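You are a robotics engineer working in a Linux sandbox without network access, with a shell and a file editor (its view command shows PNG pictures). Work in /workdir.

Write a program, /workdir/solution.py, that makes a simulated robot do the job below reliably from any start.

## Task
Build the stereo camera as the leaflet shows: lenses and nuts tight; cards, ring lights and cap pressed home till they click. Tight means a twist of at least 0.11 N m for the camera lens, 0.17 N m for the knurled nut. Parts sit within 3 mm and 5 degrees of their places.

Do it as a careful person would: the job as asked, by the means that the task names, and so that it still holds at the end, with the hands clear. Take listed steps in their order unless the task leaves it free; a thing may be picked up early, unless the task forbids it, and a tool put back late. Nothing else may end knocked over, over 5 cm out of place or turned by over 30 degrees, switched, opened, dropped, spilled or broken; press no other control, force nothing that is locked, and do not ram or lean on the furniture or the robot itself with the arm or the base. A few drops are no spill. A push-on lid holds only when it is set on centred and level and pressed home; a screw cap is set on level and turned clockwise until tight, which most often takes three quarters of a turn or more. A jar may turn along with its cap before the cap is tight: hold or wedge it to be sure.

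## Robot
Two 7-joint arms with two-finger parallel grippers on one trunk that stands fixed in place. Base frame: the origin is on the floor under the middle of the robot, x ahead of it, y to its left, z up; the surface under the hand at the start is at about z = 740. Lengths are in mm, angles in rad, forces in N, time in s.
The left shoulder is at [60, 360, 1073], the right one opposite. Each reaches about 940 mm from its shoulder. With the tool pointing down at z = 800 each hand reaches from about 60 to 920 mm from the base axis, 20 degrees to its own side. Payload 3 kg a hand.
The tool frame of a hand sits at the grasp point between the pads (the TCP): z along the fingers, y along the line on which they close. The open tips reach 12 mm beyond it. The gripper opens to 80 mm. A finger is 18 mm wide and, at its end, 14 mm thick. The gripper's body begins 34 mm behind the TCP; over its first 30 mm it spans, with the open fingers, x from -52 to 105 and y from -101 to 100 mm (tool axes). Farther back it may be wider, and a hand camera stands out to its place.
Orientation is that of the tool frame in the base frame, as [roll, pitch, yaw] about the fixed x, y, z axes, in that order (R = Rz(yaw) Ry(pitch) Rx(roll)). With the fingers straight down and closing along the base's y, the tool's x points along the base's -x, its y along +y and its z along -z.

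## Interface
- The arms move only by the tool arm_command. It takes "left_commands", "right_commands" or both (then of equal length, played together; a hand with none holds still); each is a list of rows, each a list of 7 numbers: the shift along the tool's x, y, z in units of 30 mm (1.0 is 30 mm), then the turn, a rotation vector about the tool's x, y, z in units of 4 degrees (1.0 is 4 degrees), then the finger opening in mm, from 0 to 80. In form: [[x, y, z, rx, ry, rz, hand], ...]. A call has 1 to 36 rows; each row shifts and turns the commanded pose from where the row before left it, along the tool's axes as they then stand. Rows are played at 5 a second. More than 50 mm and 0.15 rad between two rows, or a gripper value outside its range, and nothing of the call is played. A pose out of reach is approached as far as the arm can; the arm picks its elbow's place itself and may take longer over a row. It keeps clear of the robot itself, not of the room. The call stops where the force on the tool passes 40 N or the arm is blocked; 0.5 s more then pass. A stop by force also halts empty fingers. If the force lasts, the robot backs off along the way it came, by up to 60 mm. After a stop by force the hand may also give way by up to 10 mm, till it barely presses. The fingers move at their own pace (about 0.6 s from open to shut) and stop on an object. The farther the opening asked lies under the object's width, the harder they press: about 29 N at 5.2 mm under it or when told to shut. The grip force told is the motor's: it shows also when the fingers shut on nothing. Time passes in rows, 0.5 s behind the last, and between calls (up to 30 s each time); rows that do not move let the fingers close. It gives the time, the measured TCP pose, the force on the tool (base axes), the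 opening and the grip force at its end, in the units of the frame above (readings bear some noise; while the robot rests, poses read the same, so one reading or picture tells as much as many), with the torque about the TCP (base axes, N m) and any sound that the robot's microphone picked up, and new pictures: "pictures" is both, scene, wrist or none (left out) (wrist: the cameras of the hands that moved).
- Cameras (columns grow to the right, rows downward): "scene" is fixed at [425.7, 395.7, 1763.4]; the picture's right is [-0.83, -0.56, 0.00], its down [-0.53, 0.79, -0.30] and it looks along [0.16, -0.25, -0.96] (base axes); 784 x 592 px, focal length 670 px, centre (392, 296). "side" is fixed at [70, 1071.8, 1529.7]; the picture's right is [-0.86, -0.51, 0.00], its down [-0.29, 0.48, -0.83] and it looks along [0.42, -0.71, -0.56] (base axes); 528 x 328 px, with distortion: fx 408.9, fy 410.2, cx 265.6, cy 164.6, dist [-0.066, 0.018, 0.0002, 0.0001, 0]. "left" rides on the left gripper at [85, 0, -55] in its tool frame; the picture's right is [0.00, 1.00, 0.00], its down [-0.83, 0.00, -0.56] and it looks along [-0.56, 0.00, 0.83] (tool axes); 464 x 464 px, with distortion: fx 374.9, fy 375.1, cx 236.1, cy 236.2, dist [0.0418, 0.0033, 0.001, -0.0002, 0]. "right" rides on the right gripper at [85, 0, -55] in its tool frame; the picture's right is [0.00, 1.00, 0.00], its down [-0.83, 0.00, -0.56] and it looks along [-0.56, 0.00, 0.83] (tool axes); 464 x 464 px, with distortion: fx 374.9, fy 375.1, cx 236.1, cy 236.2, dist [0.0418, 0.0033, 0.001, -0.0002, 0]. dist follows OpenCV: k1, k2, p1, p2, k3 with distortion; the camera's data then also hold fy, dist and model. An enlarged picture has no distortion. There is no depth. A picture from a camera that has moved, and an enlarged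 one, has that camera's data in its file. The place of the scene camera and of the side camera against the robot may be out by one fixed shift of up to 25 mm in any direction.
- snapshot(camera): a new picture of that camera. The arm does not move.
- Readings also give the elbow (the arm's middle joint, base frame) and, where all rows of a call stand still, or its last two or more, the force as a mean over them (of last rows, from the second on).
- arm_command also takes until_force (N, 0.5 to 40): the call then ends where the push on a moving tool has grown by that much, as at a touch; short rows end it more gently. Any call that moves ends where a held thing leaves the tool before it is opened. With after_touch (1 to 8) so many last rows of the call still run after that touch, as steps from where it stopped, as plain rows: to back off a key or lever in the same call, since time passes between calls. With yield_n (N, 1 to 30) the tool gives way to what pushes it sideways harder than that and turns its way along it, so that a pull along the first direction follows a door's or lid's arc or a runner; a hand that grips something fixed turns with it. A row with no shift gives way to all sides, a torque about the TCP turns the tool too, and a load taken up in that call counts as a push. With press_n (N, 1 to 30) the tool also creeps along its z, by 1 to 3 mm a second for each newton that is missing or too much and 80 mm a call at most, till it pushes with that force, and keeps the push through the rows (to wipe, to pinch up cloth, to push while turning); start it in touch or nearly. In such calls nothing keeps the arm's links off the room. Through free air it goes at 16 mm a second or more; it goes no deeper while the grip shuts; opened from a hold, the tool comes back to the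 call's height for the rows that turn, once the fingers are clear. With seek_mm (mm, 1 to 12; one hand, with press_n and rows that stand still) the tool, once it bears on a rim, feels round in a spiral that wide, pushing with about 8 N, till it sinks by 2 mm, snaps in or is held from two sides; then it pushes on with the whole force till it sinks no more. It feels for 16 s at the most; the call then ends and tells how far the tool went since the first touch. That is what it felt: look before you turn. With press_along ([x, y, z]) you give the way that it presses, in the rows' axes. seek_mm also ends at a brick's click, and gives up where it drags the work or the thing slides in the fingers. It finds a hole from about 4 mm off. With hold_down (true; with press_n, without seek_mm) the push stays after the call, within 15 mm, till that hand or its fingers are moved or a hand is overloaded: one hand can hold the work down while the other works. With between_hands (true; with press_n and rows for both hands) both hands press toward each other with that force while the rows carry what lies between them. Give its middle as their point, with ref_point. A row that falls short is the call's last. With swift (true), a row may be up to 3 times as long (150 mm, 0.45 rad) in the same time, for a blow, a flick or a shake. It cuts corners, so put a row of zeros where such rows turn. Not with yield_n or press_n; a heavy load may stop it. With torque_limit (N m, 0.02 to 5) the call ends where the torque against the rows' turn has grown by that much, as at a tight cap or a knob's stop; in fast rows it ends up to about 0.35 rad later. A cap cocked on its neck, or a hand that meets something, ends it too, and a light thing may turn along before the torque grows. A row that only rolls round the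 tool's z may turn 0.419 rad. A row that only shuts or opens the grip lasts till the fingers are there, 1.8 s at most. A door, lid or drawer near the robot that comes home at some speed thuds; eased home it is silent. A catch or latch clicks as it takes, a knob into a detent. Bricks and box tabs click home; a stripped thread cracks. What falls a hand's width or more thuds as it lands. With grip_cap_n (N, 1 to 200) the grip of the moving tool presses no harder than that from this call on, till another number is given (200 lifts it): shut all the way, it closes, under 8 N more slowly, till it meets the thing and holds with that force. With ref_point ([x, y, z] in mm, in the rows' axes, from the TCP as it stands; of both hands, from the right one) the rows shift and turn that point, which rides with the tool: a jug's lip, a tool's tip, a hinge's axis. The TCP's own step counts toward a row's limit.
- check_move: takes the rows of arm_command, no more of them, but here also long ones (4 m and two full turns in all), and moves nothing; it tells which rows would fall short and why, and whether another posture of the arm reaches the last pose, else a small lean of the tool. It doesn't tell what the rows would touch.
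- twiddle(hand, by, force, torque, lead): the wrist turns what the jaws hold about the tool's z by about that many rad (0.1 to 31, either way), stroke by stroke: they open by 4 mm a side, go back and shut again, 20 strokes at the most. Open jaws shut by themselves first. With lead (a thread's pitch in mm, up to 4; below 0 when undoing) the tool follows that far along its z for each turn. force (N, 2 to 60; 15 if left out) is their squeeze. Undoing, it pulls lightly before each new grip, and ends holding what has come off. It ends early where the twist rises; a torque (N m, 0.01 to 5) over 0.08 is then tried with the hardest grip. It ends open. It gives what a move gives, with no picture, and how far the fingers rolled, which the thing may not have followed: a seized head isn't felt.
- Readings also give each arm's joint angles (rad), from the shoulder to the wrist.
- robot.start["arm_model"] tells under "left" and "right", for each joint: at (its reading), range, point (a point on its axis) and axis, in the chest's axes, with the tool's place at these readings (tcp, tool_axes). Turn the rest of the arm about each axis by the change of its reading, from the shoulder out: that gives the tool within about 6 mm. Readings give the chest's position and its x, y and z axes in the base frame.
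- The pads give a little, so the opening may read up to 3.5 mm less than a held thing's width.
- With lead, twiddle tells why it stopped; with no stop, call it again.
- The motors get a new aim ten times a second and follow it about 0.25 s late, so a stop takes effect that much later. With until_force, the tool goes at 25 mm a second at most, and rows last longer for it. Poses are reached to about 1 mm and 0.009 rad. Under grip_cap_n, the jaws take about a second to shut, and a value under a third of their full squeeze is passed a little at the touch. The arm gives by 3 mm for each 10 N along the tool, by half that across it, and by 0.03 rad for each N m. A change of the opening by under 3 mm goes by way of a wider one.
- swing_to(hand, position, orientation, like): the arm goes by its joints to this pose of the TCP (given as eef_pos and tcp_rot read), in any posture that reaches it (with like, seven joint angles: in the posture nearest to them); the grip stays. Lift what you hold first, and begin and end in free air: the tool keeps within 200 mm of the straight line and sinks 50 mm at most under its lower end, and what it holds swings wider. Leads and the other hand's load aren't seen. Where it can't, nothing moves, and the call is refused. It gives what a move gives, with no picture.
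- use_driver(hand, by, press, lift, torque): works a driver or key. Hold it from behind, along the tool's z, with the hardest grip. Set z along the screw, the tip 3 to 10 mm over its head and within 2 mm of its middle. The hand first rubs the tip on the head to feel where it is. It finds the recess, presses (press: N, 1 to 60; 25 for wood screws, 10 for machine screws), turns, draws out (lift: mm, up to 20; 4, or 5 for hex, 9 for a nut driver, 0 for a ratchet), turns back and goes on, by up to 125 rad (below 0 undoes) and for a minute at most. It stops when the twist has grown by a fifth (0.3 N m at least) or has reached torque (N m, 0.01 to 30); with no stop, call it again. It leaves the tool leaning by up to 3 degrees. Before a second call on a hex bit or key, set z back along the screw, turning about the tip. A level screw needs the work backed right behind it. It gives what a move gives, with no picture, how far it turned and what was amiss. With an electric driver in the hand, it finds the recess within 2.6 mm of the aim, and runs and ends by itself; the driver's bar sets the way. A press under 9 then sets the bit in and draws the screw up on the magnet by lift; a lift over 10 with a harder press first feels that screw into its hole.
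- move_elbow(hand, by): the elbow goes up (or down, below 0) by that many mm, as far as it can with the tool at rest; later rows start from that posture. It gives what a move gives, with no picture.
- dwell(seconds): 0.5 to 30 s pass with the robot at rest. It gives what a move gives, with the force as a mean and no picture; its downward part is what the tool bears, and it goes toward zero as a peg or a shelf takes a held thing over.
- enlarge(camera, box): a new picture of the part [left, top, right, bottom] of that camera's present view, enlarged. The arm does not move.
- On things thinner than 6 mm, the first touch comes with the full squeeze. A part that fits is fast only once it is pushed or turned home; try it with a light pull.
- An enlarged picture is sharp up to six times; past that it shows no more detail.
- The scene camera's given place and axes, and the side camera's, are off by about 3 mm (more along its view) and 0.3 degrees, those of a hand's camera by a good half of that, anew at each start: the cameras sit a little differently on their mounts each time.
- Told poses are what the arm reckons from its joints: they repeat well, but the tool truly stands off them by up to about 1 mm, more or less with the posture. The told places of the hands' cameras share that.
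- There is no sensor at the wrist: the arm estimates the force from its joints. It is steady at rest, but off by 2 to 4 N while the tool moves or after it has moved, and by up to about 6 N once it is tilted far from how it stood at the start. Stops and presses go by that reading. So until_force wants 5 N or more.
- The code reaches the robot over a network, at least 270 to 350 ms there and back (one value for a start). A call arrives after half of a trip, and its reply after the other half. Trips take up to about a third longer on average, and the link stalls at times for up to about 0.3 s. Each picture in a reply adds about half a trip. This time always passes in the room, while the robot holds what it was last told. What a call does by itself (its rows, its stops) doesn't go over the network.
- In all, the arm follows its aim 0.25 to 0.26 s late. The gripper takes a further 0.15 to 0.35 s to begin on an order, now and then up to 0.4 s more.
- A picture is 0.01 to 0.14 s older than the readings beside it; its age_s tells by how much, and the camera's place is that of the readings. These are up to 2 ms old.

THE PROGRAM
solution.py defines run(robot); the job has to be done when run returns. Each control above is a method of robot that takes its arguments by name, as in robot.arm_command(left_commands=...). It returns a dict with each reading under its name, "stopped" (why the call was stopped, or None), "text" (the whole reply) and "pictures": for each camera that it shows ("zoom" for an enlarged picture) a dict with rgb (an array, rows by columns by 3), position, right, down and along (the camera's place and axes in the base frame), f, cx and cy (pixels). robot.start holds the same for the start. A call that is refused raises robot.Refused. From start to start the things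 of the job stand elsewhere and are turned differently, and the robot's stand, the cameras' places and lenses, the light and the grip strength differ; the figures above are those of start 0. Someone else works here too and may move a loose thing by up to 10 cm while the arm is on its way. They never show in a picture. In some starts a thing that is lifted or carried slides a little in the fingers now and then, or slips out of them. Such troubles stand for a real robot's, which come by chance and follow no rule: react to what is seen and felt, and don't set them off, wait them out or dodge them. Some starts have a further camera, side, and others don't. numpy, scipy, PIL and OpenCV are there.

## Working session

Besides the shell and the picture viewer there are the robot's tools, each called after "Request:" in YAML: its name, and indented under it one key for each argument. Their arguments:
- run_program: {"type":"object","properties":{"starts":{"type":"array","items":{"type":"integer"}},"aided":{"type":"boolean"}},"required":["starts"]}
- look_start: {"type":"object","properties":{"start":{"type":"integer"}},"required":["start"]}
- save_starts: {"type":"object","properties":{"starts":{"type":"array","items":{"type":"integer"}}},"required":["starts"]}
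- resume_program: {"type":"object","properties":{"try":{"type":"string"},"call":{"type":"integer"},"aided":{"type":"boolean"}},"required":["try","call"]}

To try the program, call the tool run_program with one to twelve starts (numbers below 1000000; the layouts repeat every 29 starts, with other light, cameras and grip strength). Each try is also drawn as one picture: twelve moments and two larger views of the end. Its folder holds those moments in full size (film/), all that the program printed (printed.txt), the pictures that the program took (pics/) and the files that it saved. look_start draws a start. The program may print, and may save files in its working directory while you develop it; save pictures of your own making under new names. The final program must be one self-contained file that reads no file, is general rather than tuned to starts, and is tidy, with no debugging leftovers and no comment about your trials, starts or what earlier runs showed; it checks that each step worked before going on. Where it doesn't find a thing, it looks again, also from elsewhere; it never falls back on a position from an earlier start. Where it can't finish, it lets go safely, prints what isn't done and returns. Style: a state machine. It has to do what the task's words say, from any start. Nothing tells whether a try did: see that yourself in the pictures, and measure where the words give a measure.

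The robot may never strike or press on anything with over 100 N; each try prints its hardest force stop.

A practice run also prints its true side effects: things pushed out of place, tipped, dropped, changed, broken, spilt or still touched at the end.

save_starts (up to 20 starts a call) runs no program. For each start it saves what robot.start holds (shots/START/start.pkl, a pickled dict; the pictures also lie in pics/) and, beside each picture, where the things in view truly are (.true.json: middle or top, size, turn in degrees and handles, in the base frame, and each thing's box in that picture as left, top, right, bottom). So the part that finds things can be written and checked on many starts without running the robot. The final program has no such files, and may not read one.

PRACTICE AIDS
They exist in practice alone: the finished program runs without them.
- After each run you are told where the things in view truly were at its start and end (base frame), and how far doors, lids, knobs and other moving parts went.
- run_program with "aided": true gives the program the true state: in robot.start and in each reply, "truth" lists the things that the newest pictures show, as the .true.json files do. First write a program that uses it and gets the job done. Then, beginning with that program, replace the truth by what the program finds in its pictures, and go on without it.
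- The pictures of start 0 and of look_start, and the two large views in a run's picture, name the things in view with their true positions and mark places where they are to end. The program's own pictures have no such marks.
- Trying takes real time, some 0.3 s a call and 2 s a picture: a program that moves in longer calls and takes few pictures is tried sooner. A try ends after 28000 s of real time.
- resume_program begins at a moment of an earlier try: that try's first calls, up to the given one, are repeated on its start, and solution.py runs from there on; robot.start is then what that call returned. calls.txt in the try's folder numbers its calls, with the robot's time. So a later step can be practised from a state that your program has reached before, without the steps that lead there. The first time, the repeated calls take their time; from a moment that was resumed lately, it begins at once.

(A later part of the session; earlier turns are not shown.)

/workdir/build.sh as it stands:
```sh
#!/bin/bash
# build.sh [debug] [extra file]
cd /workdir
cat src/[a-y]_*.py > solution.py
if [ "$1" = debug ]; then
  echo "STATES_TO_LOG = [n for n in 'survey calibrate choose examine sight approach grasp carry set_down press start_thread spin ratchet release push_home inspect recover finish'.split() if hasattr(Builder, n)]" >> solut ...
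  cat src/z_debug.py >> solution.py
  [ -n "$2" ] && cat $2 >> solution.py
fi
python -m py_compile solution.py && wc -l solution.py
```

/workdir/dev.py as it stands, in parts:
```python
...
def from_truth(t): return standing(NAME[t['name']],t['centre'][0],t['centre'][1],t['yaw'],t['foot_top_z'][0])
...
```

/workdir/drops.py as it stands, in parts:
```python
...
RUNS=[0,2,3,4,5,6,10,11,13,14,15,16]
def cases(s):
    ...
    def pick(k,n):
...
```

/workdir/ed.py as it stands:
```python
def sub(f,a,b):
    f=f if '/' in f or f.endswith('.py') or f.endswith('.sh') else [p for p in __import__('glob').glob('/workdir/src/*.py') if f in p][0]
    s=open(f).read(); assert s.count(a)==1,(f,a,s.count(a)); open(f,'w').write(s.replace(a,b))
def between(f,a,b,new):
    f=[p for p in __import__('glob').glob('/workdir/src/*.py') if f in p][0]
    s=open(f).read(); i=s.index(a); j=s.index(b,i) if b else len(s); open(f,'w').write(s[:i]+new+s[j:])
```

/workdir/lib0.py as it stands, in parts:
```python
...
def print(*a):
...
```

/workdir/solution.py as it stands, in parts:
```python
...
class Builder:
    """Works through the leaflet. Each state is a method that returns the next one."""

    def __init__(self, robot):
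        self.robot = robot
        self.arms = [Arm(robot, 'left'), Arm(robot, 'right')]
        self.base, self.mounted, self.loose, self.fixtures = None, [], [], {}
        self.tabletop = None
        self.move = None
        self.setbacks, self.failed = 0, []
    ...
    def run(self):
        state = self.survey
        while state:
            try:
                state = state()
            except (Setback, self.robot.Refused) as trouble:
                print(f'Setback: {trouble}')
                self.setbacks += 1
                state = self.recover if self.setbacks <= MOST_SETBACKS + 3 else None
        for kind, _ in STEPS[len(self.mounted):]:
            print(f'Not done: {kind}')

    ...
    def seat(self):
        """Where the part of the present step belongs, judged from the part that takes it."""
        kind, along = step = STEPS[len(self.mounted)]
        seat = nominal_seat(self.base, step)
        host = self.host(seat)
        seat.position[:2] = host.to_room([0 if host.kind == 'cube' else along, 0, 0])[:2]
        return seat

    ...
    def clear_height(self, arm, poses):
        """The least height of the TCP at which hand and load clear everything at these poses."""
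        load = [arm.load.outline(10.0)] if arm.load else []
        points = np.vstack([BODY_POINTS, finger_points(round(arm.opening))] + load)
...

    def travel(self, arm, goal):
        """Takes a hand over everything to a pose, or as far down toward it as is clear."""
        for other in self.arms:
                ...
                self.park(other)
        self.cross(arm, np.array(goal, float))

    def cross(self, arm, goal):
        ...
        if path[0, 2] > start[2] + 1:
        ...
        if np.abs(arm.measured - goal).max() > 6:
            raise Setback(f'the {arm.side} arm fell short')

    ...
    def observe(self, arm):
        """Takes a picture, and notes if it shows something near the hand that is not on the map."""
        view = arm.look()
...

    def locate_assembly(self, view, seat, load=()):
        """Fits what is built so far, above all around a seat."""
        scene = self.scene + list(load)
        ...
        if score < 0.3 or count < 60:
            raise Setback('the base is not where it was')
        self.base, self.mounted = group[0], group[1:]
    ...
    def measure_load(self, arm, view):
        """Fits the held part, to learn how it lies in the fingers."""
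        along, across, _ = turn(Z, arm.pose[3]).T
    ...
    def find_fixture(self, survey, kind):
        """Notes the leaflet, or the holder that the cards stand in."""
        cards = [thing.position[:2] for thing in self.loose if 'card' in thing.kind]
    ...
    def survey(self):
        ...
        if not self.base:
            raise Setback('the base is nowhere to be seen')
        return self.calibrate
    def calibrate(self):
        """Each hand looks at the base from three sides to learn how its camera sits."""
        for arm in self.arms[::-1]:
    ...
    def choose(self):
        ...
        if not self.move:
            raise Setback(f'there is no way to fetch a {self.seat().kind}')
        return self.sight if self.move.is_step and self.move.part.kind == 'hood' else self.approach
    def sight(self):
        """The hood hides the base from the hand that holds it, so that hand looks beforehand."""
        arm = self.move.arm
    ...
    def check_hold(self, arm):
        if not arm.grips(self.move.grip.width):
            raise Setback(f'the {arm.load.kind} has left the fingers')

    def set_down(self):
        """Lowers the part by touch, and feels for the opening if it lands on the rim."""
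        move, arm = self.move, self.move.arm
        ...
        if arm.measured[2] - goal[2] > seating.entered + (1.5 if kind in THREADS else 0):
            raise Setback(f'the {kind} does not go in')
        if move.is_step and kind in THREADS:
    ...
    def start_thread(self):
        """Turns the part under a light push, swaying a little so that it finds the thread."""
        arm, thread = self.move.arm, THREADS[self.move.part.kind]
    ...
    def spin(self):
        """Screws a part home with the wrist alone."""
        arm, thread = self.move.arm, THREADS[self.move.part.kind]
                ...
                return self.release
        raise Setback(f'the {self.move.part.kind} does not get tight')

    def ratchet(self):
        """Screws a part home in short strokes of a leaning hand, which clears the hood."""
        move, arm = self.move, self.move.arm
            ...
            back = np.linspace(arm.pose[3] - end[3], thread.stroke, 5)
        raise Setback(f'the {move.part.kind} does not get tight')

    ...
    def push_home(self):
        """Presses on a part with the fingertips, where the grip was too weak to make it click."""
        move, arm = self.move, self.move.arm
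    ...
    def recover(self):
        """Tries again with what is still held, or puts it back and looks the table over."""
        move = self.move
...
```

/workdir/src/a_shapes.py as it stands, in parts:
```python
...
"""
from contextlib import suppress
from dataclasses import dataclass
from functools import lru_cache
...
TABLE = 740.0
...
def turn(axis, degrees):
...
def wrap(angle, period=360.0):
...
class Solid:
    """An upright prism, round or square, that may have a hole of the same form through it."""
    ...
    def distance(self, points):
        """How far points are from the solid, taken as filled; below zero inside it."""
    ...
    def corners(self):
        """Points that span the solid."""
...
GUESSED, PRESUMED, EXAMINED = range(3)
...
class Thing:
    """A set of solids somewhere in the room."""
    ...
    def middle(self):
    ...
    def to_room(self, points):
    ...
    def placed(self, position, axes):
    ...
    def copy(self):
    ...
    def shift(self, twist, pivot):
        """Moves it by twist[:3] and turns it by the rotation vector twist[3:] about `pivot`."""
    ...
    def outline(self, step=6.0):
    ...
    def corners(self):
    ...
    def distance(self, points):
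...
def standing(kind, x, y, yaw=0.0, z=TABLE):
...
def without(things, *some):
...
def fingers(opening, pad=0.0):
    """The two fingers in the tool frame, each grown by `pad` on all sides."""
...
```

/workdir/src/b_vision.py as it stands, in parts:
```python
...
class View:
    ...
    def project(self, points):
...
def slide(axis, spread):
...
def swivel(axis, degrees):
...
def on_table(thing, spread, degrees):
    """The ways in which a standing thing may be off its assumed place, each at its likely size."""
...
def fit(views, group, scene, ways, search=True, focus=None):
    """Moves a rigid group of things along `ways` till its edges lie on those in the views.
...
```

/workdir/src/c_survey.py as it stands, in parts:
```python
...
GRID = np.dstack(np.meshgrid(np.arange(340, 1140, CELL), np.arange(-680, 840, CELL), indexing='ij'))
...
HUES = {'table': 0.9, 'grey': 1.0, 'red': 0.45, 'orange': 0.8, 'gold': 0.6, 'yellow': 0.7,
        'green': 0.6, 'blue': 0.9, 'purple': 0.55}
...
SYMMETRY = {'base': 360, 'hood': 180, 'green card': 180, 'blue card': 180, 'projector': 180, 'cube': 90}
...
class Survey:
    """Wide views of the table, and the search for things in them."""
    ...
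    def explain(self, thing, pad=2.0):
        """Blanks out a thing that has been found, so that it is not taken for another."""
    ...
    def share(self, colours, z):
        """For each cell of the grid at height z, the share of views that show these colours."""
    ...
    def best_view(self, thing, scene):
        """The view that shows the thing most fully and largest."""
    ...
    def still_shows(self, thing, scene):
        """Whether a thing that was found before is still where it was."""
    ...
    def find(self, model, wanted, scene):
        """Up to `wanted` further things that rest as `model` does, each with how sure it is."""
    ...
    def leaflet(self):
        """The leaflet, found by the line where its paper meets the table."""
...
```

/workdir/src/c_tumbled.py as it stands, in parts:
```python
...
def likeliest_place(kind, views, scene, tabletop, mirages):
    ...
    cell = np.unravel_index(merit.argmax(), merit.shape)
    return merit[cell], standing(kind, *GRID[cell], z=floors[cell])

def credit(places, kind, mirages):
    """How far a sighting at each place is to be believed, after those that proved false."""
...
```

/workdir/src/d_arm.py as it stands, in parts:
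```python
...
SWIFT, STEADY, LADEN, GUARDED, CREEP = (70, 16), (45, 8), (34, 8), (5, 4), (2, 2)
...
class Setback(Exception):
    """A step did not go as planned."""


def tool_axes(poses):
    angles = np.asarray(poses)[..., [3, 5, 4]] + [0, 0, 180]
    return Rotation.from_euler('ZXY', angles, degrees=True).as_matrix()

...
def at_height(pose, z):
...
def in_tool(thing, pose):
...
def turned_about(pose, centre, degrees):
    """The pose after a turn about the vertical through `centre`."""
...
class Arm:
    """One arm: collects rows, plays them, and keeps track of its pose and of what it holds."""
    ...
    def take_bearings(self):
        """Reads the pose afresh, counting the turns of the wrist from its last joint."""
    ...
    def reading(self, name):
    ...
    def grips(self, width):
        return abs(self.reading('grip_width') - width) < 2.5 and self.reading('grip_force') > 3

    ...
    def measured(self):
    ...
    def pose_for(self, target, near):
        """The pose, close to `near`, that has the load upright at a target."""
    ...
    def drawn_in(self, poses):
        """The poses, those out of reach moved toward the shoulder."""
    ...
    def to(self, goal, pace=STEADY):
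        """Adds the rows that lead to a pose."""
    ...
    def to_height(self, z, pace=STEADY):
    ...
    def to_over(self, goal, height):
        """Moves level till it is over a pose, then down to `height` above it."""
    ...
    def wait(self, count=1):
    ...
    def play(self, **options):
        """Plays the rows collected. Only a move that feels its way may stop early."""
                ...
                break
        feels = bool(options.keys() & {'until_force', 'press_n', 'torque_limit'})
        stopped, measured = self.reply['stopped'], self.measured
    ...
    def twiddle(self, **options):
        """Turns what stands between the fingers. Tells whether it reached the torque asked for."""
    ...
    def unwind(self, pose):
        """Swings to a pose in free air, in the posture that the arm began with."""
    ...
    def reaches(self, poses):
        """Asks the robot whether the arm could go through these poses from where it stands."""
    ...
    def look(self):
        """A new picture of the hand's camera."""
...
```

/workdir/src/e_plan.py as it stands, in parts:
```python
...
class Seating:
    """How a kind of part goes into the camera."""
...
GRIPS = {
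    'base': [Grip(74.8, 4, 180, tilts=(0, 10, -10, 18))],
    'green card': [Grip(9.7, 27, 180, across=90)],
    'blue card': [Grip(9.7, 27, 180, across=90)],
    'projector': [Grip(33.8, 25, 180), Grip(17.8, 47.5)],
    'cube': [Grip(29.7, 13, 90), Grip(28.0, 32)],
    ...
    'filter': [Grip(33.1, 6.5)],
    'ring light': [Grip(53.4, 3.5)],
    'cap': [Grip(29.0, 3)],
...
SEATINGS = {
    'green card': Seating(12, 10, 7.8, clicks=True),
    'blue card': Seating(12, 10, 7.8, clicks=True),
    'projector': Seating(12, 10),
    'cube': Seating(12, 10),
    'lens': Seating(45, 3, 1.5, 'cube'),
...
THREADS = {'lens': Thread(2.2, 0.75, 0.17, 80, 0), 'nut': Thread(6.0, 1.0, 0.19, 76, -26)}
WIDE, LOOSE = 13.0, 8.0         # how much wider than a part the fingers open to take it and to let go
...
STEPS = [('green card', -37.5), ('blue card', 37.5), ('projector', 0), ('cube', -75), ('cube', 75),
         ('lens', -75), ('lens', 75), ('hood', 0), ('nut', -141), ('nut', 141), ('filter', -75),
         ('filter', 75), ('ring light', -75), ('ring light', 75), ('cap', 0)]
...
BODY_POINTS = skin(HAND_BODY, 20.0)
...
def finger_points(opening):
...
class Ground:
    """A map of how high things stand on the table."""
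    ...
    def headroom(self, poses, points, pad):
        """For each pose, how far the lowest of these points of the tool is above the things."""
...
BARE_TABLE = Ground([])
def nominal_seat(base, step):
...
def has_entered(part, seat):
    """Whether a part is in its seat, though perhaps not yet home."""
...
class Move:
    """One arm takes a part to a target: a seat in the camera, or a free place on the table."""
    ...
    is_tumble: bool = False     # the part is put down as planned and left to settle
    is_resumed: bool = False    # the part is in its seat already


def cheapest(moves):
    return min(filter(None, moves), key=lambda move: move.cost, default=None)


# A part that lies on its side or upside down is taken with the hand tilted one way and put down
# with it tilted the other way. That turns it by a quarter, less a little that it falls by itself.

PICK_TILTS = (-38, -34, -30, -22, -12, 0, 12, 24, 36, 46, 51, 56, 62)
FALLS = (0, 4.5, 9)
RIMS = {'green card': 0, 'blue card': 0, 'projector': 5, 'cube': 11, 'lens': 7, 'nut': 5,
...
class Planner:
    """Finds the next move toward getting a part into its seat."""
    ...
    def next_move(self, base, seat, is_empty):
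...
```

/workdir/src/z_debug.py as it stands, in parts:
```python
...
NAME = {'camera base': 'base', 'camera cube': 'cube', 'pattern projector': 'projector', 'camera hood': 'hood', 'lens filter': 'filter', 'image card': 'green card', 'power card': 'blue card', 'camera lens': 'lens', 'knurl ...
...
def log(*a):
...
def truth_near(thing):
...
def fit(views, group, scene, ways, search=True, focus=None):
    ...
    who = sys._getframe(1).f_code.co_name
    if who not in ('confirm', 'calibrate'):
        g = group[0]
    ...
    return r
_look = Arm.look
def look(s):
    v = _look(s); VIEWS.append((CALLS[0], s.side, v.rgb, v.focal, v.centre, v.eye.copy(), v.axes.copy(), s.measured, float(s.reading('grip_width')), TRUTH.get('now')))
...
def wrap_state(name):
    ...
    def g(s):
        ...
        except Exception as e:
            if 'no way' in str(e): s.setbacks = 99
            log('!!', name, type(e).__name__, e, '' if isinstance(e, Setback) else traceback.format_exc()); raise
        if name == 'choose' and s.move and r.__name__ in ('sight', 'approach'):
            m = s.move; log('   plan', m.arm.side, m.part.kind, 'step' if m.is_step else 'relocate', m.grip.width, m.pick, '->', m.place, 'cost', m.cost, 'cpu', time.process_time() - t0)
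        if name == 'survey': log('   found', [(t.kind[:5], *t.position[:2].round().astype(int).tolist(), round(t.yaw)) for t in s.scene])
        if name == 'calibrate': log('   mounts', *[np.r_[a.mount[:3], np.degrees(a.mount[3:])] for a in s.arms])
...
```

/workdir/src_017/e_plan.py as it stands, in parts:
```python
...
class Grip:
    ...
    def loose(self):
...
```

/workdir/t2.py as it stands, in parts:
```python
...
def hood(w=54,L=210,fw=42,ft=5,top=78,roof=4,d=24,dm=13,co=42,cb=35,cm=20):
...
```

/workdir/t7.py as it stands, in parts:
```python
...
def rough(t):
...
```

```bash
cd /workdir && export OMP_NUM_THREADS=1 && cat > src/f_build.py <<'E'


# ---------------------------------------------------------------------------------------------
# The state machine
# ---------------------------------------------------------------------------------------------

SEARCH_ORDER = ('hood', 'leaflet', 'green card', 'blue card', 'holder', 'ring light', 'projector',
                'cube', 'filter', 'cap', 'nut', 'lens')
HOLDER_FLOOR = TABLE + 5
CLEAR_HEIGHT = TABLE + 92       # above any loose part
SEATED = 2.2                    # how far from home a part may be seen and count as there
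MOST_SETBACKS, MOST_CHOICES = 12, 50    # for one step

# Where the hands look from, as [x, y, z, yaw, tilt]: first from the robot's side, then from others.
FIRST_VIEWS = {'left': [(620, 480, 1150, 0, 20), (740, 300, 1100, 0, 0), (620, 180, 1150, 0, 20)],
               'right': [(620, -340, 1150, 0, 20), (740, -160, 1100, 0, 0), (620, -100, 1150, 0, 20)]}
OTHER_VIEWS = {'left': [(720, 620, 1060, 30, 15), (790, 380, 1060, -90, 15), (770, 160, 1060, -90, 15),
                        (520, 200, 1060, -90, 25)],
               'right': [(720, -400, 1060, -30, 15), (790, -300, 1060, 90, 15), (770, -130, 1060, 90, 15),
                         (520, -150, 1060, 90, 25)]}


class Builder:
    """Works through the leaflet. Each state is a method that returns the next one."""

    def __init__(self, robot):
        self.robot = robot
        self.arms = [Arm(robot, 'left'), Arm(robot, 'right')]
        self.base, self.mounted, self.loose, self.fixtures = None, [], [], {}
        self.tabletop, self.mirages = None, []
        self.move, self.stale = None, False
        self.begin_step()

    def begin_step(self):
        self.setbacks, self.choices, self.failed = 0, 0, []
        self.watchful, self.fastened = True, False

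    def run(self):
        state = self.survey
        while state and self.setbacks <= MOST_SETBACKS + 3:
            try:
                state = state()
            except (Setback, self.robot.Refused) as trouble:
                print(f'Setback: {trouble}')
                self.setbacks += 1
                state = self.recover
        for kind, _ in STEPS[len(self.mounted):]:
            print(f'Not done: {kind}')

    @property
    def assembly(self):
        return [self.base] + self.mounted if self.base else []

    @property
    def scene(self):
        return self.assembly + self.loose + list(self.fixtures.values())

    @property
    def missing(self):
        """The kinds of the parts that are still to be fitted and are not on the map."""
        wanted = Counter(kind for kind, _ in STEPS[len(self.mounted):])
        return list((wanted - Counter(thing.kind for thing in self.loose)).elements())

    def seat(self):
        """Where the part of the present step belongs, judged from the part that takes it."""
        kind, along = step = STEPS[len(self.mounted)]
        seat = nominal_seat(self.base, step)
        host = self.host(seat)
        seat.position[:2] = host.to_room([0 if host.kind == 'cube' else along, 0, 0])[:2]
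        return seat

    def host(self, seat):
        return min((thing for thing in self.assembly if thing.kind == SEATINGS[seat.kind].host),
                   key=lambda thing: np.linalg.norm(thing.position - seat.position))

    # ----- Getting about -----

    def clear_height(self, arm, poses):
        """The least height of the TCP at which hand and load clear everything at these poses."""
        load = [arm.load.outline(10.0)] if arm.load else []
        points = np.vstack([BODY_POINTS, finger_points(round(arm.opening))] + load)
        poses = np.array([at_height(pose, 0) for pose in poses])
        height = 16 - Ground(self.scene).headroom(poses, points, 18).min()
        if arm.load and self.move.is_on_the_spot:
            return height
        return max(height, CLEAR_HEIGHT - TABLE - BARE_TABLE.headroom(poses, points, 2).min())

    def travel(self, arm, goal):
        """Takes a hand over everything to a pose, or as far down toward it as is clear."""
        for other in self.arms:
            if other is not arm or arm.is_wound and not arm.load:
                self.park(other)
        self.cross(arm, np.array(goal, float))

    def cross(self, arm, goal):
        pace = LADEN if arm.load else SWIFT
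        goal = arm.drawn_in([at_height(goal, max(goal[2], self.clear_height(arm, [goal])))])[0]
        start, change = arm.pose, goal - arm.pose
        count = int(max(np.linalg.norm(change[:2]) / pace[0], np.linalg.norm(change[3:]) / pace[1])) + 1
        first = at_height(start, max(start[2], min(goal[2], CLEAR_HEIGHT)))
        path = np.linspace(first, goal, 3 * count + 1)
        path[:, 2] = np.maximum(path[:, 2], self.clear_height(arm, arm.drawn_in(path)))
        if path[0, 2] > start[2] + 1:
            arm.to_height(path[0, 2], LADEN if arm.load else STEADY).wait()
        for pose in arm.drawn_in(path[3::3]):
            arm.to(pose, (1.4 * pace[0], pace[1] + 0.1))
        if path[-1, 2] > goal[2] + 1:
            arm.wait().to(goal, STEADY)
        arm.wait().play(swift=pace is SWIFT)
        if np.abs(arm.measured - goal).max() > 3:
            arm.to(goal).wait().play()
        if np.abs(arm.measured - goal).max() > 6:
            self.failed.append((arm, goal))
            raise OutOfReach(f'the {arm.side} arm fell short')

    def park(self, arm):
        rest = np.array([420, 570 * arm.sign, 1040, 0, 0, 0])
        if np.abs(arm.pose - rest).max() > 10:
            with suppress(Setback):
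                self.cross(arm, rest)
        if arm.is_wound or np.abs(arm.pose - rest).max() > 10:
            arm.to_height(max(arm.pose[2], rest[2])).play()
            arm.unwind(rest)

    # ----- Looking -----

    def look_from(self, arm, pose):
        """A picture from a pose, or from as near to it as the arm gets."""
        with suppress(OutOfReach):
            self.travel(arm, pose)
        return arm.look()

    def observe(self, arm):
        """Takes a picture, and notes if it shows something near the hand that is not on the map."""
        view = arm.look()
        if self.watchful:
            survey = Survey([view])
            for thing in self.scene + ([arm.held] if arm.load else []):
                survey.explain(thing, 10.0)
            strange = survey.share(set(HUES) - {'table', 'blue'}, TABLE + 10) > 0.8
            near = np.linalg.norm(GRID - arm.pose[:2], axis=2) < 220
            strange = (strange & near & self.tabletop).astype(np.uint8)
            self.stale |= bool(cv2.erode(strange, np.ones((4, 4), np.uint8)).any())
        return view

    def locate_assembly(self, view, seat, load=()):
        """Fits what is built so far, above all around a seat."""
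        group = [thing.copy() for thing in self.assembly]
        rest = without(self.scene, *self.assembly) + list(load)
        fit([view], group, rest, on_table(self.base, 4, 1.0), focus=seat.position)
        rise = slide(Z, 0.7)
        score, count = fit([view], group, rest, on_table(self.base, 1, 0.5) + [rise], False, seat.position)
        if score < 0.3 or count < 60:
            raise Setback('the base is not where it was')
        self.base, self.mounted = group[0], group[1:]
        host = self.host(seat)
        if host is not self.base:
            ways = [slide(X, 0.4), slide(Y, 0.4), swivel(Z, 0.2)]
            fit([view], [host], self.assembly + rest, ways, False, seat.position)

    def measure_load(self, arm, view):
        """Fits the held part, to learn how it lies in the fingers."""
        along, across, _ = turn(Z, arm.pose[3]).T
        firm = [slide(along, 0.8), slide(across, 0.7), slide(Z, 0.4), swivel(across, 0.3)]
        slipped = [slide(along, 4), slide(Z, 5), swivel(across, 6), slide(across, 0.7)]
        tries = []
        for ways, handicap in ((firm, 0.0), (slipped, 0.1)):
            part = arm.held
            ways = ways + ([] if part.looks_round else [swivel(Z, 0.5)])
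            tries.append((fit([view], [part], self.scene, ways)[0] - handicap, part))
        score, part = max(tries, key=lambda item: item[0])
        if score > 0.3:
            arm.load = in_tool(part, arm.measured)

    def search(self, views, faintest):
        """Brings the map up to date. Tells whether it then has the base and all the parts."""
        survey = Survey(views)
        self.tabletop = survey.tabletop if self.tabletop is None else self.tabletop
        if not self.find_assembly(survey):
            return False
        for thing in self.assembly:
            survey.explain(thing)
        self.loose = [thing for thing in self.loose
                      if thing.certainty == GUESSED or survey.still_shows(thing, self.scene)]
        for thing in self.loose:
            survey.explain(thing)
        for kind in SEARCH_ORDER:
            (self.find_standing if kind in SEATINGS else self.find_fixture)(survey, kind)
        for kind in self.missing:
            if kind == self.seat().kind or sum(mirage.kind == kind for mirage in self.mirages) < 2:
                merit, guess = likeliest_place(kind, views, self.scene, self.tabletop, self.mirages)
                self.loose += [guess] if merit > faintest else []
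        return not self.missing

    def find_assembly(self, survey):
        if self.mounted:
            group = self.assembly
            view = survey.best_view(self.base, self.loose)
            if fit([view], group, [], on_table(self.base, 5, 2))[0] > 0.45:
                return True
        anchor = next((thing for thing in self.mounted if thing.kind == 'hood'), self.base)
        model = standing(anchor.kind, 0, 0, 0, anchor.position[2]) if anchor else standing('base', 0, 0)
        found = [thing for sure, thing in survey.find(model, 1, []) if sure > 0.4]
        if found and self.mounted:
            twist = swivel(Z, wrap(found[0].yaw - anchor.yaw, SYMMETRY[anchor.kind]))
            twist[:2] = (found[0].position - anchor.position)[:2]
            pivot = anchor.position
            for thing in self.assembly:
                thing.shift(twist, pivot)
        elif found:
            self.base = found[0]
        return bool(found)

    def find_standing(self, survey, kind):
        """Looks for missing parts as they stand at first. Once one may have fallen, that is a guess."""
        model = standing(kind, 0, 0, 0, HOLDER_FLOOR if 'card' in kind else TABLE)
        for sure, thing in survey.find(model, self.missing.count(kind), self.scene):
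            if sure * credit(thing.middle, kind, self.mirages) > (0.5 if self.move else 0.28):
                thing.certainty = GUESSED if self.move else PRESUMED
                self.loose.append(thing)
                survey.explain(thing)

    def find_fixture(self, survey, kind):
        """Notes the leaflet, or the holder that the cards stand in."""
        cards = [thing.position[:2] for thing in self.loose if 'card' in thing.kind]
        if kind not in self.fixtures:
            if kind == 'leaflet' and (board := survey.leaflet()):
                self.fixtures[kind] = board
            if kind == 'holder' and len(cards) == 2 and 45 < np.linalg.norm(cards[1] - cards[0]) < 75:
                yaw = np.degrees(np.arctan2(*(cards[1] - cards[0])[::-1]))
                self.fixtures[kind] = standing(kind, *np.mean(cards, 0), yaw)
        if kind in self.fixtures:
            survey.explain(self.fixtures[kind], 4.0)

    def strike_off(self, thing):
        self.loose.remove(thing)
        self.mirages.append(thing)
        raise Setback(f'the {thing.kind} is not where it was thought to be')

    # ----- States that find out what to do -----

    def survey(self):
        views = []
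        for places, faintest in ((FIRST_VIEWS, 0.3), (OTHER_VIEWS, 0.02)):
            views += [self.look_from(arm, [*place, 0]) for arm in self.arms for place in places[arm.side]]
            if self.search(views, faintest):
                break
        self.stale = False
        if not self.base:
            raise Setback('the base is nowhere to be seen')
        return self.calibrate

    def calibrate(self):
        """Each hand looks at the base from three sides to learn how its camera sits."""
        for arm in self.arms[::-1]:
            if arm.mount is None:
                place, bearing = self.base.position[:2], arm.bearing(self.base.position)
                views = [self.look_from(arm, [*place, 900, bearing + twist, 0, 0])
                         for twist in (0, 80, -80)]
                mount, score, misfit = calibrate(views, self.base, self.scene)
                if score < 0.3 or misfit > 0.9:
                    raise Setback('the base is not where it was')
                arm.mount = mount
        return self.choose

    def choose(self):
        self.choices += 1
        if len(self.mounted) == len(STEPS) or self.choices > MOST_CHOICES:
            return self.finish
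        if self.stale:
            self.watchful = False
            return self.survey
        if any(thing.certainty == GUESSED for thing in self.loose):
            return self.examine
        planner = Planner(self.arms, self.loose, without(self.scene, *self.loose), self.tabletop,
                          self.failed)
        move = planner.next_move(self.base, self.seat(), not self.mounted)
        if not move:
            raise Setback(f'there is no way to fetch a {self.seat().kind}')
        self.move = move
        return self.sight if move.is_step and move.part.kind == 'hood' else self.approach

    def examine(self):
        """Looks at a part from three sides to tell how it lies."""
        guess = next(thing for thing in self.loose if thing.certainty == GUESSED)
        arm = min(self.arms, key=lambda arm: np.linalg.norm(arm.shoulder - guess.middle))
        is_far = np.linalg.norm((arm.shoulder - guess.middle)[:2]) > 760
        twists = np.array([55, 0, -55]) if is_far else np.mean(arm.twist_range) + np.array([115, 0, -115])
        twists = twists + (0, 25, -25)[self.setbacks % 3]
        place = guess.middle + Z * (50 + 1.3 * np.linalg.norm(guess.bounds.half))
        views = [self.look_from(arm, [*place, arm.bearing(place) + twist, 0, 0]) for twist in twists]
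        seat = self.seat()
        if seat.distance(guess.middle[None])[0] < 20 and guess.kind != 'hood':
            self.locate_assembly(views[1], seat)
        sure, part = identify(guess, views, without(self.scene, guess), self.tabletop)
        if sure < 0.5:
            self.strike_off(guess)
        self.loose.remove(guess)
        seat, part.certainty = self.seat(), EXAMINED
        is_fast = self.fastened or part.kind not in THREADS and not SEATINGS[part.kind].clicks
        if is_fast and has_entered(part, seat) and part.position[2] - seat.position[2] < SEATED:
            return self.tick_off
        self.loose.append(part)
        return self.choose

    # ----- States that move a part -----

    def sight(self):
        """The hood hides the base from the hand that holds it, so that hand looks beforehand."""
        arm = self.move.arm
        self.travel(arm, at_height(self.move.place, 900))
        self.locate_assembly(self.observe(arm), self.move.target)
        self.move.target = self.seat()
        return self.approach

    def approach(self):
        """Looks at the part from just above it, and takes aim."""
        move, arm, is_long = self.move, self.move.arm, self.move.part.bounds.half[0] > 100
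        arm.opening = min(move.width + (LOOSE if move.is_resumed else WIDE), 80)
        self.travel(arm, [*move.pick[:2], move.pick[2] + (90 if is_long else 60), move.pick[3],
                          max(move.pick[4], -26), move.pick[5]])
        view, part = self.observe(arm), move.part.copy()
        score, count = fit([view], [part], without(self.scene, move.part),
                           on_table(part, 4, 2 if is_long else 5))
        if score < 0.25 and move.part.certainty == PRESUMED:
            self.strike_off(move.part)
        if score < (0.55 if move.part.certainty == PRESUMED else 0.3) or count < 25:
            self.failed.append((arm, move.pick))
            move.part.certainty = GUESSED
        if self.stale or move.part.certainty == GUESSED:
            return self.choose
        swing = Rotation.from_matrix(part.axes @ move.part.axes.T).as_rotvec(degrees=True)[2]
        move.pick = turned_about(move.pick, move.part.middle, swing)
        move.pick[:3] += part.middle - move.part.middle
        move.part.position, move.part.axes = part.position, part.axes
        for pose in [move.pick] + ([move.place] if abs(move.place[4]) > 28 else []):
            if not arm.reaches([at_height(pose, arm.pose[2]), pose]):
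                self.failed.append((arm, pose))
                return self.choose
        return self.grasp

    def grasp(self):
        move, arm = self.move, self.move.arm
        arm.to_over(move.pick, move.part.corners()[:, 2].max() + 20 - move.pick[2])
        is_stopped = arm.to(move.pick, GUARDED).play(until_force=10) and arm.pose[2] > move.pick[2] + 2
        if not is_stopped:
            arm.grip(0).wait().play(grip_cap_n=200)
        if is_stopped or not arm.grips(move.width):
            self.failed.append((arm, move.pick))
            move.part.certainty = GUESSED
            raise Setback(f'the fingers did not get hold of the {move.part.kind}')
        arm.load, self.fastened = in_tool(move.part, move.pick), False
        self.loose = without(self.loose, move.part)
        self.base = None if move.part is self.base else self.base
        if move.is_resumed:
            return self.fasten
        arm.to_height(arm.pose[2] + 14, (7, 2))
        return self.carry

    def carry(self):
        move, arm = self.move, self.move.arm
        self.travel(arm, move.place)
        self.check_hold(arm)
        if not move.is_tumble:
            view = self.observe(arm)
            self.measure_load(arm, view)
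            if move.is_step and arm.load.kind != 'hood':
                self.locate_assembly(view, move.target, [arm.held])
                move.target = self.seat()
        return self.set_down

    def check_hold(self, arm):
        if not arm.grips(self.move.width):
            raise Setback(f'the {arm.load.kind} has left the fingers')

    def set_down(self):
        """Lowers the part by touch, and feels for the opening if it lands on the rim."""
        move, arm = self.move, self.move.arm
        kind = move.part.kind
        is_slotted = move.is_step or 'card' in kind and not move.is_tumble
        seating = SEATINGS[kind] if is_slotted else Seating(0, 0, 9)
        goal = move.place.copy() if move.is_tumble else arm.pose_for(move.target, move.place)
        goal[2] += THREADS[kind].travel if move.is_step and kind in THREADS else 0
        arm.clicked = False
        arm.to_over(goal, 70 if kind == 'hood' else seating.depth + 18)
        if not arm.to(at_height(goal, goal[2] + seating.depth + 6), GUARDED).play(until_force=9):
            arm.to(at_height(arm.pose + goal - arm.measured, arm.pose[2] - 2), CREEP)
        for force in (6, 12):
            arm.to_height(goal[2] - 0.3 * force - 3, CREEP).play(until_force=force)
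            if arm.pose[2] - goal[2] < seating.entered:
                break
        else:
            if move.is_step:
                arm.wait(3).play(press_n=9, seek_mm=3)
        self.check_hold(arm)
        if arm.measured[2] - goal[2] > seating.entered + (1.5 if kind in THREADS else 0):
            raise Setback(f'the {kind} does not go in')
        return self.fasten if move.is_step else self.put_down

    def let_go(self, part, certainty):
        """Takes a part off the hand's account and puts it on the map."""
        self.move.arm.load, part.certainty = None, certainty
        if part.kind == 'base':
            self.base = part
        else:
            self.loose.append(part)

    def open_hand(self):
        arm = self.move.arm
        arm.grip(max(self.move.width + LOOSE, arm.opening)).wait().to_height(arm.pose[2] + 24, (8, 2))

    def put_down(self):
        move, arm = self.move, self.move.arm
        if move.is_tumble:
            self.let_go(move.target, GUESSED)
        else:
            held = arm.held
            self.let_go(standing(held.kind, *held.position[:2], held.yaw, move.target.position[2]), PRESUMED)
        self.open_hand()
        self.cross(arm, arm.pose)
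        return self.choose

    # ----- States that fasten a part in its seat -----

    def fasten(self):
        move, arm = self.move, self.move.arm
        if move.part.kind in THREADS:
            return self.start_thread
        home = arm.pose_for(move.target, arm.pose)[2]
        self.let_go(move.target, GUESSED)
        if SEATINGS[move.part.kind].clicks or move.is_resumed:
            arm.to_height(home - 8, CREEP).play(until_force=18)
        self.open_hand()
        return self.push_home if SEATINGS[move.part.kind].clicks and not arm.clicked else self.inspect

    def push_home(self):
        """Presses on a part with the fingertips, where the grip was too weak to make it click."""
        move, arm = self.move, self.move.arm
        tip = tool_axes(move.place) @ [-9 * np.sign(round(move.place[4])), 0, 12]
        touch = np.r_[[*move.target.position[:2], move.target.corners()[:, 2].max()] - tip, move.place[3:]]
        above = at_height(touch, touch[2] + 23)
        arm.to_height(above[2]).grip(move.width - 24).to(above).play()
        self.fastened = arm.to_height(touch[2] - 14, CREEP).play(until_force=30)
        arm.to(above, (8, 2))
        return self.inspect

    def start_thread(self):
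        """Turns the part under a light push, swaying a little so that it finds the thread."""
        move, arm = self.move, self.move.arm
        thread, start, centre = THREADS[move.part.kind], arm.pose, arm.held.position
        for index, angle in enumerate(np.linspace(0, thread.stroke, 7)[1:]):
            sway = 0.8 * (index < 5) * np.array([np.cos(2.2 * index), np.sin(2.2 * index), 0, 0, 0, 0])
            arm.to(turned_about(start, centre, -angle) + sway, (5, 8))
        arm.play(press_n=4, **({'torque_limit': thread.torque} if move.is_resumed else {}))
        self.check_hold(arm)
        move.target.position[:2] = arm.held.position[:2]
        self.let_go(move.target, GUESSED)
        return self.ratchet if thread.tilt else self.spin

    def spin(self):
        """Screws a part home with the wrist alone."""
        arm, thread = self.move.arm, THREADS[self.move.part.kind]
        for _ in range(3):
            if arm.twiddle(by=12, force=15, torque=thread.torque, lead=thread.pitch):
                self.fastened = True
                self.open_hand()
                return self.inspect
        raise Setback(f'the {self.move.part.kind} does not get tight')

    def ratchet(self):
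        """Screws a part home in short strokes of a leaning hand, which clears the hood."""
        move, arm = self.move, self.move.arm
        thread, grip = THREADS[move.part.kind], GRIPS[move.part.kind][0]
        end = np.r_[arm.pose[:2], grip.pose(move.target, 0, thread.tilt)[2] + thread.travel - 1, arm.pose[3:]]
        end = turned_about(end, move.target.position, move.place[3] - thread.stroke - end[3])

        def swing(angles):
            for angle in angles:
                arm.to(turned_about(end, move.target.position, angle), (30, 21))

        back = np.linspace(0, thread.stroke, 5)
        arm.grip(move.width + LOOSE).to(end).play()
        for _ in range(int(360 * thread.travel / thread.pitch / thread.stroke / 3)):
            for _ in range(3):
                swing(back[1:])
                arm.grip(move.width - 3.4)
                swing(back[-2::-1])
                arm.wait().grip(move.width + LOOSE)
            arm.play(swift=True)
        firm_stops = 0
        for _ in range(14):
            swing(back[1:])
            arm.wait().play(swift=True)
            arm.grip(0).wait().play(grip_cap_n=31)
            if not arm.grips(move.width):
                break
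            swing(np.linspace(thread.stroke, 0, 20)[1:])
            stopped = arm.wait().play(torque_limit=thread.torque)
            firm_stops += stopped and arm.pose[3] - end[3] > 0.3 * thread.stroke
            arm.grip(move.width + LOOSE).play()
            if firm_stops == 2:
                self.fastened = True
                self.open_hand()
                return self.inspect
            back = np.linspace(arm.pose[3] - end[3], thread.stroke, 5)
        raise Setback(f'the {move.part.kind} does not get tight')

    def inspect(self):
        """Looks whether the part sits where it should. If in doubt, it is left to be examined."""
        move, arm = self.move, self.move.arm
        self.cross(arm, [*move.place[:2], move.place[2] + (95 if move.part.kind == 'hood' else 60),
                         move.place[3], max(move.place[4], -26), 0])
        view = self.observe(arm)
        if move.part.kind != 'hood':
            self.locate_assembly(view, move.target)
        part, across = self.seat(), turn(Z, arm.pose[3])[:, 1]
        score, _ = fit([view], [part], without(self.scene, move.target), [slide(Z, 3), slide(across, 1)])
        is_seen_home = score > 0.5 and abs(part.position[2] - self.seat().position[2]) < SEATED
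        if not is_seen_home and not (SEATINGS[part.kind].clicks and arm.clicked):
            return self.choose
        self.loose.remove(move.target)
        return self.tick_off

    def tick_off(self):
        self.mounted.append(self.seat())
        self.mirages = []
        self.begin_step()
        return self.choose

    # ----- States for when something goes wrong, and for the end -----

    def recover(self):
        """Tries again with what is still held, or puts it back and looks the table over."""
        move = self.move
        for arm in self.arms:
            arm.rows = []
            arm.take_bearings()
            if arm.load and arm.grips(move.width):
                if self.setbacks > MOST_SETBACKS:
                    return self.finish
                arm.to_height(arm.pose[2] + 15, (5, 2))
                move.retries += 1
                if move.retries == 3 or arm.load.kind == 'hood':
                    self.failed.append((arm, move.place))
                    self.move, self.stale = move.undone(), True
                return self.carry
            arm.load = None
            if arm.opening < arm.reading('grip_width') + 4:
                arm.grip(arm.reading('grip_width') + LOOSE).wait()
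            arm.to_height(max(arm.pose[2], self.clear_height(arm, [arm.pose])), (15, 2)).play()
        return self.survey if self.setbacks <= MOST_SETBACKS else self.finish

    def finish(self):
        """Sets down whatever is still held, and takes both hands clear."""
        for arm in self.arms:
            if arm.load:
                arm.to_height(TABLE, GUARDED).play(until_force=8)
                self.let_go(arm.held, GUESSED)
                self.open_hand()
        for arm in self.arms:
            self.park(arm)


def run(robot):
    Builder(robot).run()
E
python - <<'E'
from ed import *
sub('a_shapes',"from contextlib import suppress\n","from collections import Counter\nfrom contextlib import suppress\n")
sub('d_arm','''    """A step did not go as planned."""
''','''    """A step did not go as planned."""


class OutOfReach(Setback):
    """An arm did not get to where it was sent."""
''')
sub('e_plan','''    is_resumed: bool = False    # the part is in its seat already
''','''    is_resumed: bool = False    # the part is in its seat already
    retries: int = 0

    @property
    def is_on_the_spot(self):
        return self.is_tumble and np.linalg.norm((self.place - self.pick)[:2]) < 40

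    def undone(self):
        """The move that takes the part back to where it came from."""
        return Move(self.arm, self.width, self.part, self.place, self.part, self.pick, 0,
                    is_tumble=self.part.lean > 4, retries=3)
''')
sub('c_tumbled',"""    return merit[cell], standing(kind, *GRID[cell], z=floors[cell])""","""    return merit[cell], Thing(kind, np.r_[GRID[cell], floors[cell]], np.eye(3), certainty=GUESSED)""")
sub('f_build',"""        pace = LADEN if arm.load else SWIFT
""","""        pace, goal = LADEN if arm.load else SWIFT, np.array(goal, float)
""")
sub('f_build',"self.cross(arm, np.array(goal, float))","self.cross(arm, goal)")
sub('z_debug',"'step' if m.is_step else 'relocate', m.grip.width,","'resume' if m.is_resumed else 'step' if m.is_step else 'tumble' if m.is_tumble else 'relocate', m.width,")
sub('z_debug',"""        if name == 'survey': log('   found', [(t.kind[:5], *t.position[:2].round().astype(int).tolist(), round(t.yaw)) for t in s.scene])""",
"""        if name == 'survey': log('   found', [(t.kind[:5] + '?!!'[t.certainty] * (t.certainty != 1), *t.position[:2].round().astype(int).tolist(), round(t.yaw)) for t in s.scene if t not in s.mounted], 'missing', s.missing)""")
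sub('z_debug',"if who not in ('confirm', 'calibrate'):","if who not in ('confirm', 'calibrate', 'settle'):")
sub('z_debug',"            if 'no way' in str(e): s.setbacks = 99\n","            if 'no way' in str(e): s.setbacks += 4\n")
sub('z_debug',"_look = Arm.look\n","""_identify, _likeliest = identify, likeliest_place
def identify(guess, *a):
    sure, t = _identify(guess, *a); log('   identify', t.kind, 'sure %.2f' % sure, t.middle, 'lean', round(t.lean), 'guess', guess.middle, truth_near(t)); return sure, t
def likeliest_place(kind, views, *a):
    merit, t = _likeliest(kind, views, *a); log('   likeliest', kind, len(views), 'merit %.2f' % merit, t.middle, truth_near(t)); return merit, t
_look = Arm.look
""")
sub('build.sh',"set_down press start_thread spin ratchet release push_home inspect recover finish","set_down put_down fasten start_thread spin ratchet push_home inspect tick_off recover finish")
E
cat > t11.py <<'E'
"""likeliest_place and still_shows on the dropped parts"""
from drops import *
from t7 import rough
def one(s):
    sv,C,D,V=cases(s); out=[]
    base=[from_truth(t) for v in sv for t in v.truth if t['name']=='camera base'][:1]
    base+=[Thing(k,p,a,[Solid('slate' if k=='holder' else 'white',False,c,h,np.zeros(2)) for c,h in so]) for k,(p,a,so) in D['fixtures'].items()]
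    f='/tmp/ident%d.pkl'%s
    try: known=[Thing(*a) for a in pickle.load(open(f,'rb'))]
    except Exception:
        known=[]; up=[(t,from_truth(t)) for t,_ in C if t['tilt']==0]
        for t,vs in C:
            c=np.array(t['centre']); k=NAME[t['name']]
            if any(np.linalg.norm(o.middle-c)<4 for o in known): continue
            if t['tilt']==0: known.append(from_truth(t)); continue
            vs=sorted(sv,key=lambda v:np.linalg.norm(v.project(c)[0]-v.centre))[:3] if k=='hood' else vs
            sure,th=identify(standing(k,*c[:2]),vs,base+[o for _,o in up],D['tabletop'])
            known.append(th if np.linalg.norm(th.middle-c)<4 else rough(t))
        pickle.dump([(t.kind,t.position,t.axes) for t in known],open(f,'wb'))
    sur=Survey(sv[:6]); sur.explain(base[0])
    for th in known:
        rest=base+without(known,th); t0=time.time()
        r=[]
        for views in (sv[:6],sv):
            m,g=likeliest_place(th.kind,views,rest,D['tabletop'],[]); m0,g0=likeliest_place(th.kind,views,rest+[th],D['tabletop'],[])
            r+=[m,np.linalg.norm((g.middle-th.middle)[:2]),m0]
            if r[1]<25 and m>.3: r*=2; break
        ss=sur.still_shows(th,rest); gone=th.placed(th.position+[9,9,0],th.axes); s2=sur.still_shows(gone,rest)
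        print(s,'%-10s'%th.kind,th.middle.round(),'lean %3d'%th.lean,'first %.2f d%3d false %.2f | all %.2f d%3d false %.2f'%tuple(r),'shows',ss,s2,'%.0fs'%(time.time()-t0),flush=True)
if __name__=='__main__':
    import multiprocessing as mp
    mp.Pool(2).map(one,list(map(int,sys.argv[1:])) or RUNS,1)
E
./build.sh debug; time timeout 560 python t11.py 0 2 3 4 > /tmp/t11.txt; cat /tmp/t11.txt | sort -k2,3
```

```text
2279 solution.py
2 blue card  [641. 518. 745.] lean  90 first 0.43 d  6 false 0.23 | all 0.43 d  6 false 0.23 shows True True 3s
3 blue card  [912. 455. 746.] lean  87 first 0.79 d  7 false 0.28 | all 0.79 d  7 false 0.28 shows True False 3s
4 blue card  [612. 509. 745.] lean  90 first 0.42 d  5 false 0.23 | all 0.42 d  5 false 0.23 shows True False 3s
2 cap        [ 831. -361.  755.] lean  90 first 0.49 d  3 false 0.31 | all 0.49 d  3 false 0.31 shows True False 3s
4 cap        [ 796. -183.  755.] lean  90 first 0.46 d  4 false 0.31 | all 0.46 d  4 false 0.31 shows True False 3s
3 cube       [731. 670. 759.] lean   0 first 0.38 d 12 false 0.15 | all 0.38 d 12 false 0.15 shows True False 3s
2 cube       [736. 467. 759.] lean   0 first 0.56 d 10 false 0.14 | all 0.56 d 10 false 0.14 shows True False 3s
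2 cube       [767. 587. 755.] lean  90 first 0.54 d  5 false 0.14 | all 0.54 d  5 false 0.14 shows True False 3s
3 cube       [981. 462. 755.] lean  90 first 0.88 d  8 false 0.15 | all 0.88 d  8 false 0.15 shows True False 3s
2 filter     [ 602. -199.  747.] lean   0 first 0.50 d  1 false 0.20 | all 0.50 d  1 false 0.20 shows True False 3s
2 filter     [ 831. -396.  747.] lean   0 first 0.64 d  3 false 0.20 | all 0.64 d  3 false 0.20 shows True False 3s
4 filter     [ 698. -349.  747.] lean   0 first 0.56 d  2 false 0.16 | all 0.56 d  2 false 0.16 shows True False 3s
4 filter     [ 712. -559.  747.] lean   0 first 0.38 d  5 false 0.16 | all 0.38 d  5 false 0.16 shows True False 3s
3 filter     [712. 623. 747.] lean   0 first 0.31 d  3 false 0.16 | all 0.31 d  3 false 0.16 shows True False 3s
3 filter     [789. 284. 747.] lean   0 first 0.55 d  4 false 0.16 | all 0.55 d  4 false 0.16 shows True False 3s
3 green card [655. 538. 745.] lean  90 first 0.49 d  4 false 0.19 | all 0.49 d  4 false 0.19 shows True True 3s
4 green card [850. 458. 759.] lean  90 first 0.36 d 14 false 0.23 | all 0.36 d 14 false 0.23 shows True False 3s
2 hood       [847.  64. 782.] lean   0 first 0.84 d 15 false 0.05 | all 0.84 d 15 false 0.05 shows True False 4s
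4 hood       [864.  83. 782.] lean   0 first 0.85 d 15 false 0.04 | all 0.85 d 15 false 0.04 shows True False 3s
3 hood       [871. 150. 782.] lean   0 first 0.91 d 16 false 0.05 | all 0.91 d 16 false 0.05 shows True False 4s
2 lens       [ 692. -132.  755.] lean  90 first 0.63 d  0 false 0.20 | all 0.63 d  0 false 0.20 shows True False 3s
4 lens       [ 687. -163.  756.] lean 180 first 0.45 d  1 false 0.16 | all 0.45 d  1 false 0.16 shows True False 3s
2 lens       [532. 338. 755.] lean  90 first 0.56 d  1 false 0.20 | all 0.56 d  1 false 0.20 shows True False 3s
4 lens       [568. -63. 756.] lean   0 first 0.35 d  3 false 0.16 | all 0.35 d  3 false 0.16 shows True False 3s
3 lens       [604. -48. 755.] lean 180 first 0.44 d  0 false 0.31 | all 0.44 d  0 false 0.31 shows True False 3s
3 lens       [637. -30. 756.] lean 179 first 0.46 d  4 false 0.31 | all 0.46 d  4 false 0.31 shows True False 3s
3 nut        [ 665. -232.  748.] lean 179 first 0.73 d  1 false 0.41 | all 0.73 d  1 false 0.41 shows True False 3s
0 nut        [1041.  788.  748.] lean 180 first 0.21 d1084 false 0.21 | all 0.20 d705 false 0.20 shows False False 10s
4 nut        [615. 102. 748.] lean 180 first 0.77 d  3 false 0.37 | all 0.77 d  3 false 0.37 shows True False 3s
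2 nut        [650. 417. 748.] lean 180 first 0.77 d  1 false 0.41 | all 0.77 d  1 false 0.41 shows True False 3s
3 nut        [705. 122. 748.] lean   0 first 0.77 d  2 false 0.41 | all 0.77 d  2 false 0.41 shows True False 3s
2 nut        [736. 289. 752.] lean  90 first 0.66 d  0 false 0.41 | all 0.66 d  0 false 0.41 shows True False 3s
4 projector  [678.  32. 774.] lean  87 first 0.82 d 10 false 0.52 | all 0.82 d 10 false 0.52 shows False False 3s
3 projector  [778. 152. 771.] lean 180 first 0.65 d  6 false 0.44 | all 0.65 d  6 false 0.44 shows True False 3s
2 ring light [ 635. -528.  749.] lean 180 first 0.33 d 17 false 0.22 | all 0.33 d 17 false 0.22 shows True False 3s
2 ring light [649.  23. 756.] lean  16 first 0.42 d  9 false 0.22 | all 0.42 d  9 false 0.22 shows True False 3s
3 ring light [ 621. -396.  749.] lean   0 first 0.43 d 13 false 0.20 | all 0.43 d 13 false 0.20 shows True False 3s
3 ring light [777.  86. 749.] lean   0 first 0.52 d  9 false 0.20 | all 0.52 d  9 false 0.20 shows True False 3s
4 ring light [ 670. -478.  749.] lean   0 first 0.31 d  8 false 0.16 | all 0.31 d  8 false 0.16 shows True False 3s
4 ring light [ 737. -272.  749.] lean 180 first 0.49 d 13 false 0.16 | all 0.49 d 13 false 0.16 shows True False 3smultiprocessing.pool.RemoteTraceback: 
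"""
Traceback (most recent call last):
  File "/workdir/t11.py", line 29, in one
    print(s,'%-10s'%th.kind,th.middle.round(),'lean %3d'%th.lean,'first %.2f d%3d false %.2f | all %.2f d%3d false %.2f'%tuple(r),'shows',ss,s2,'%.0fs'%(time.time()-t0),flush=True)
                                                                 ~~~~~~~~~~~~~~~~~~~~~~~~~~~~~~~~~~~~~~~~~~~~~~~~~~~~~~~^~~~~~~~~
TypeError: not all arguments converted during string formatting
"""

The above exception was the direct cause of the following exception:

Traceback (most recent call last):
  File "/workdir/t11.py", line 32, in <module>
    mp.Pool(2).map(one,list(map(int,sys.argv[1:])) or RUNS,1)
    ~~~~~~~~~~~~~~^^^^^^^^^^^^^^^^^^^^^^^^^^^^^^^^^^^^^^^^^^^
TypeError: not all arguments converted during string formatting

real	1m50.694s
user	3m19.153s
sys	0m2.018s
```

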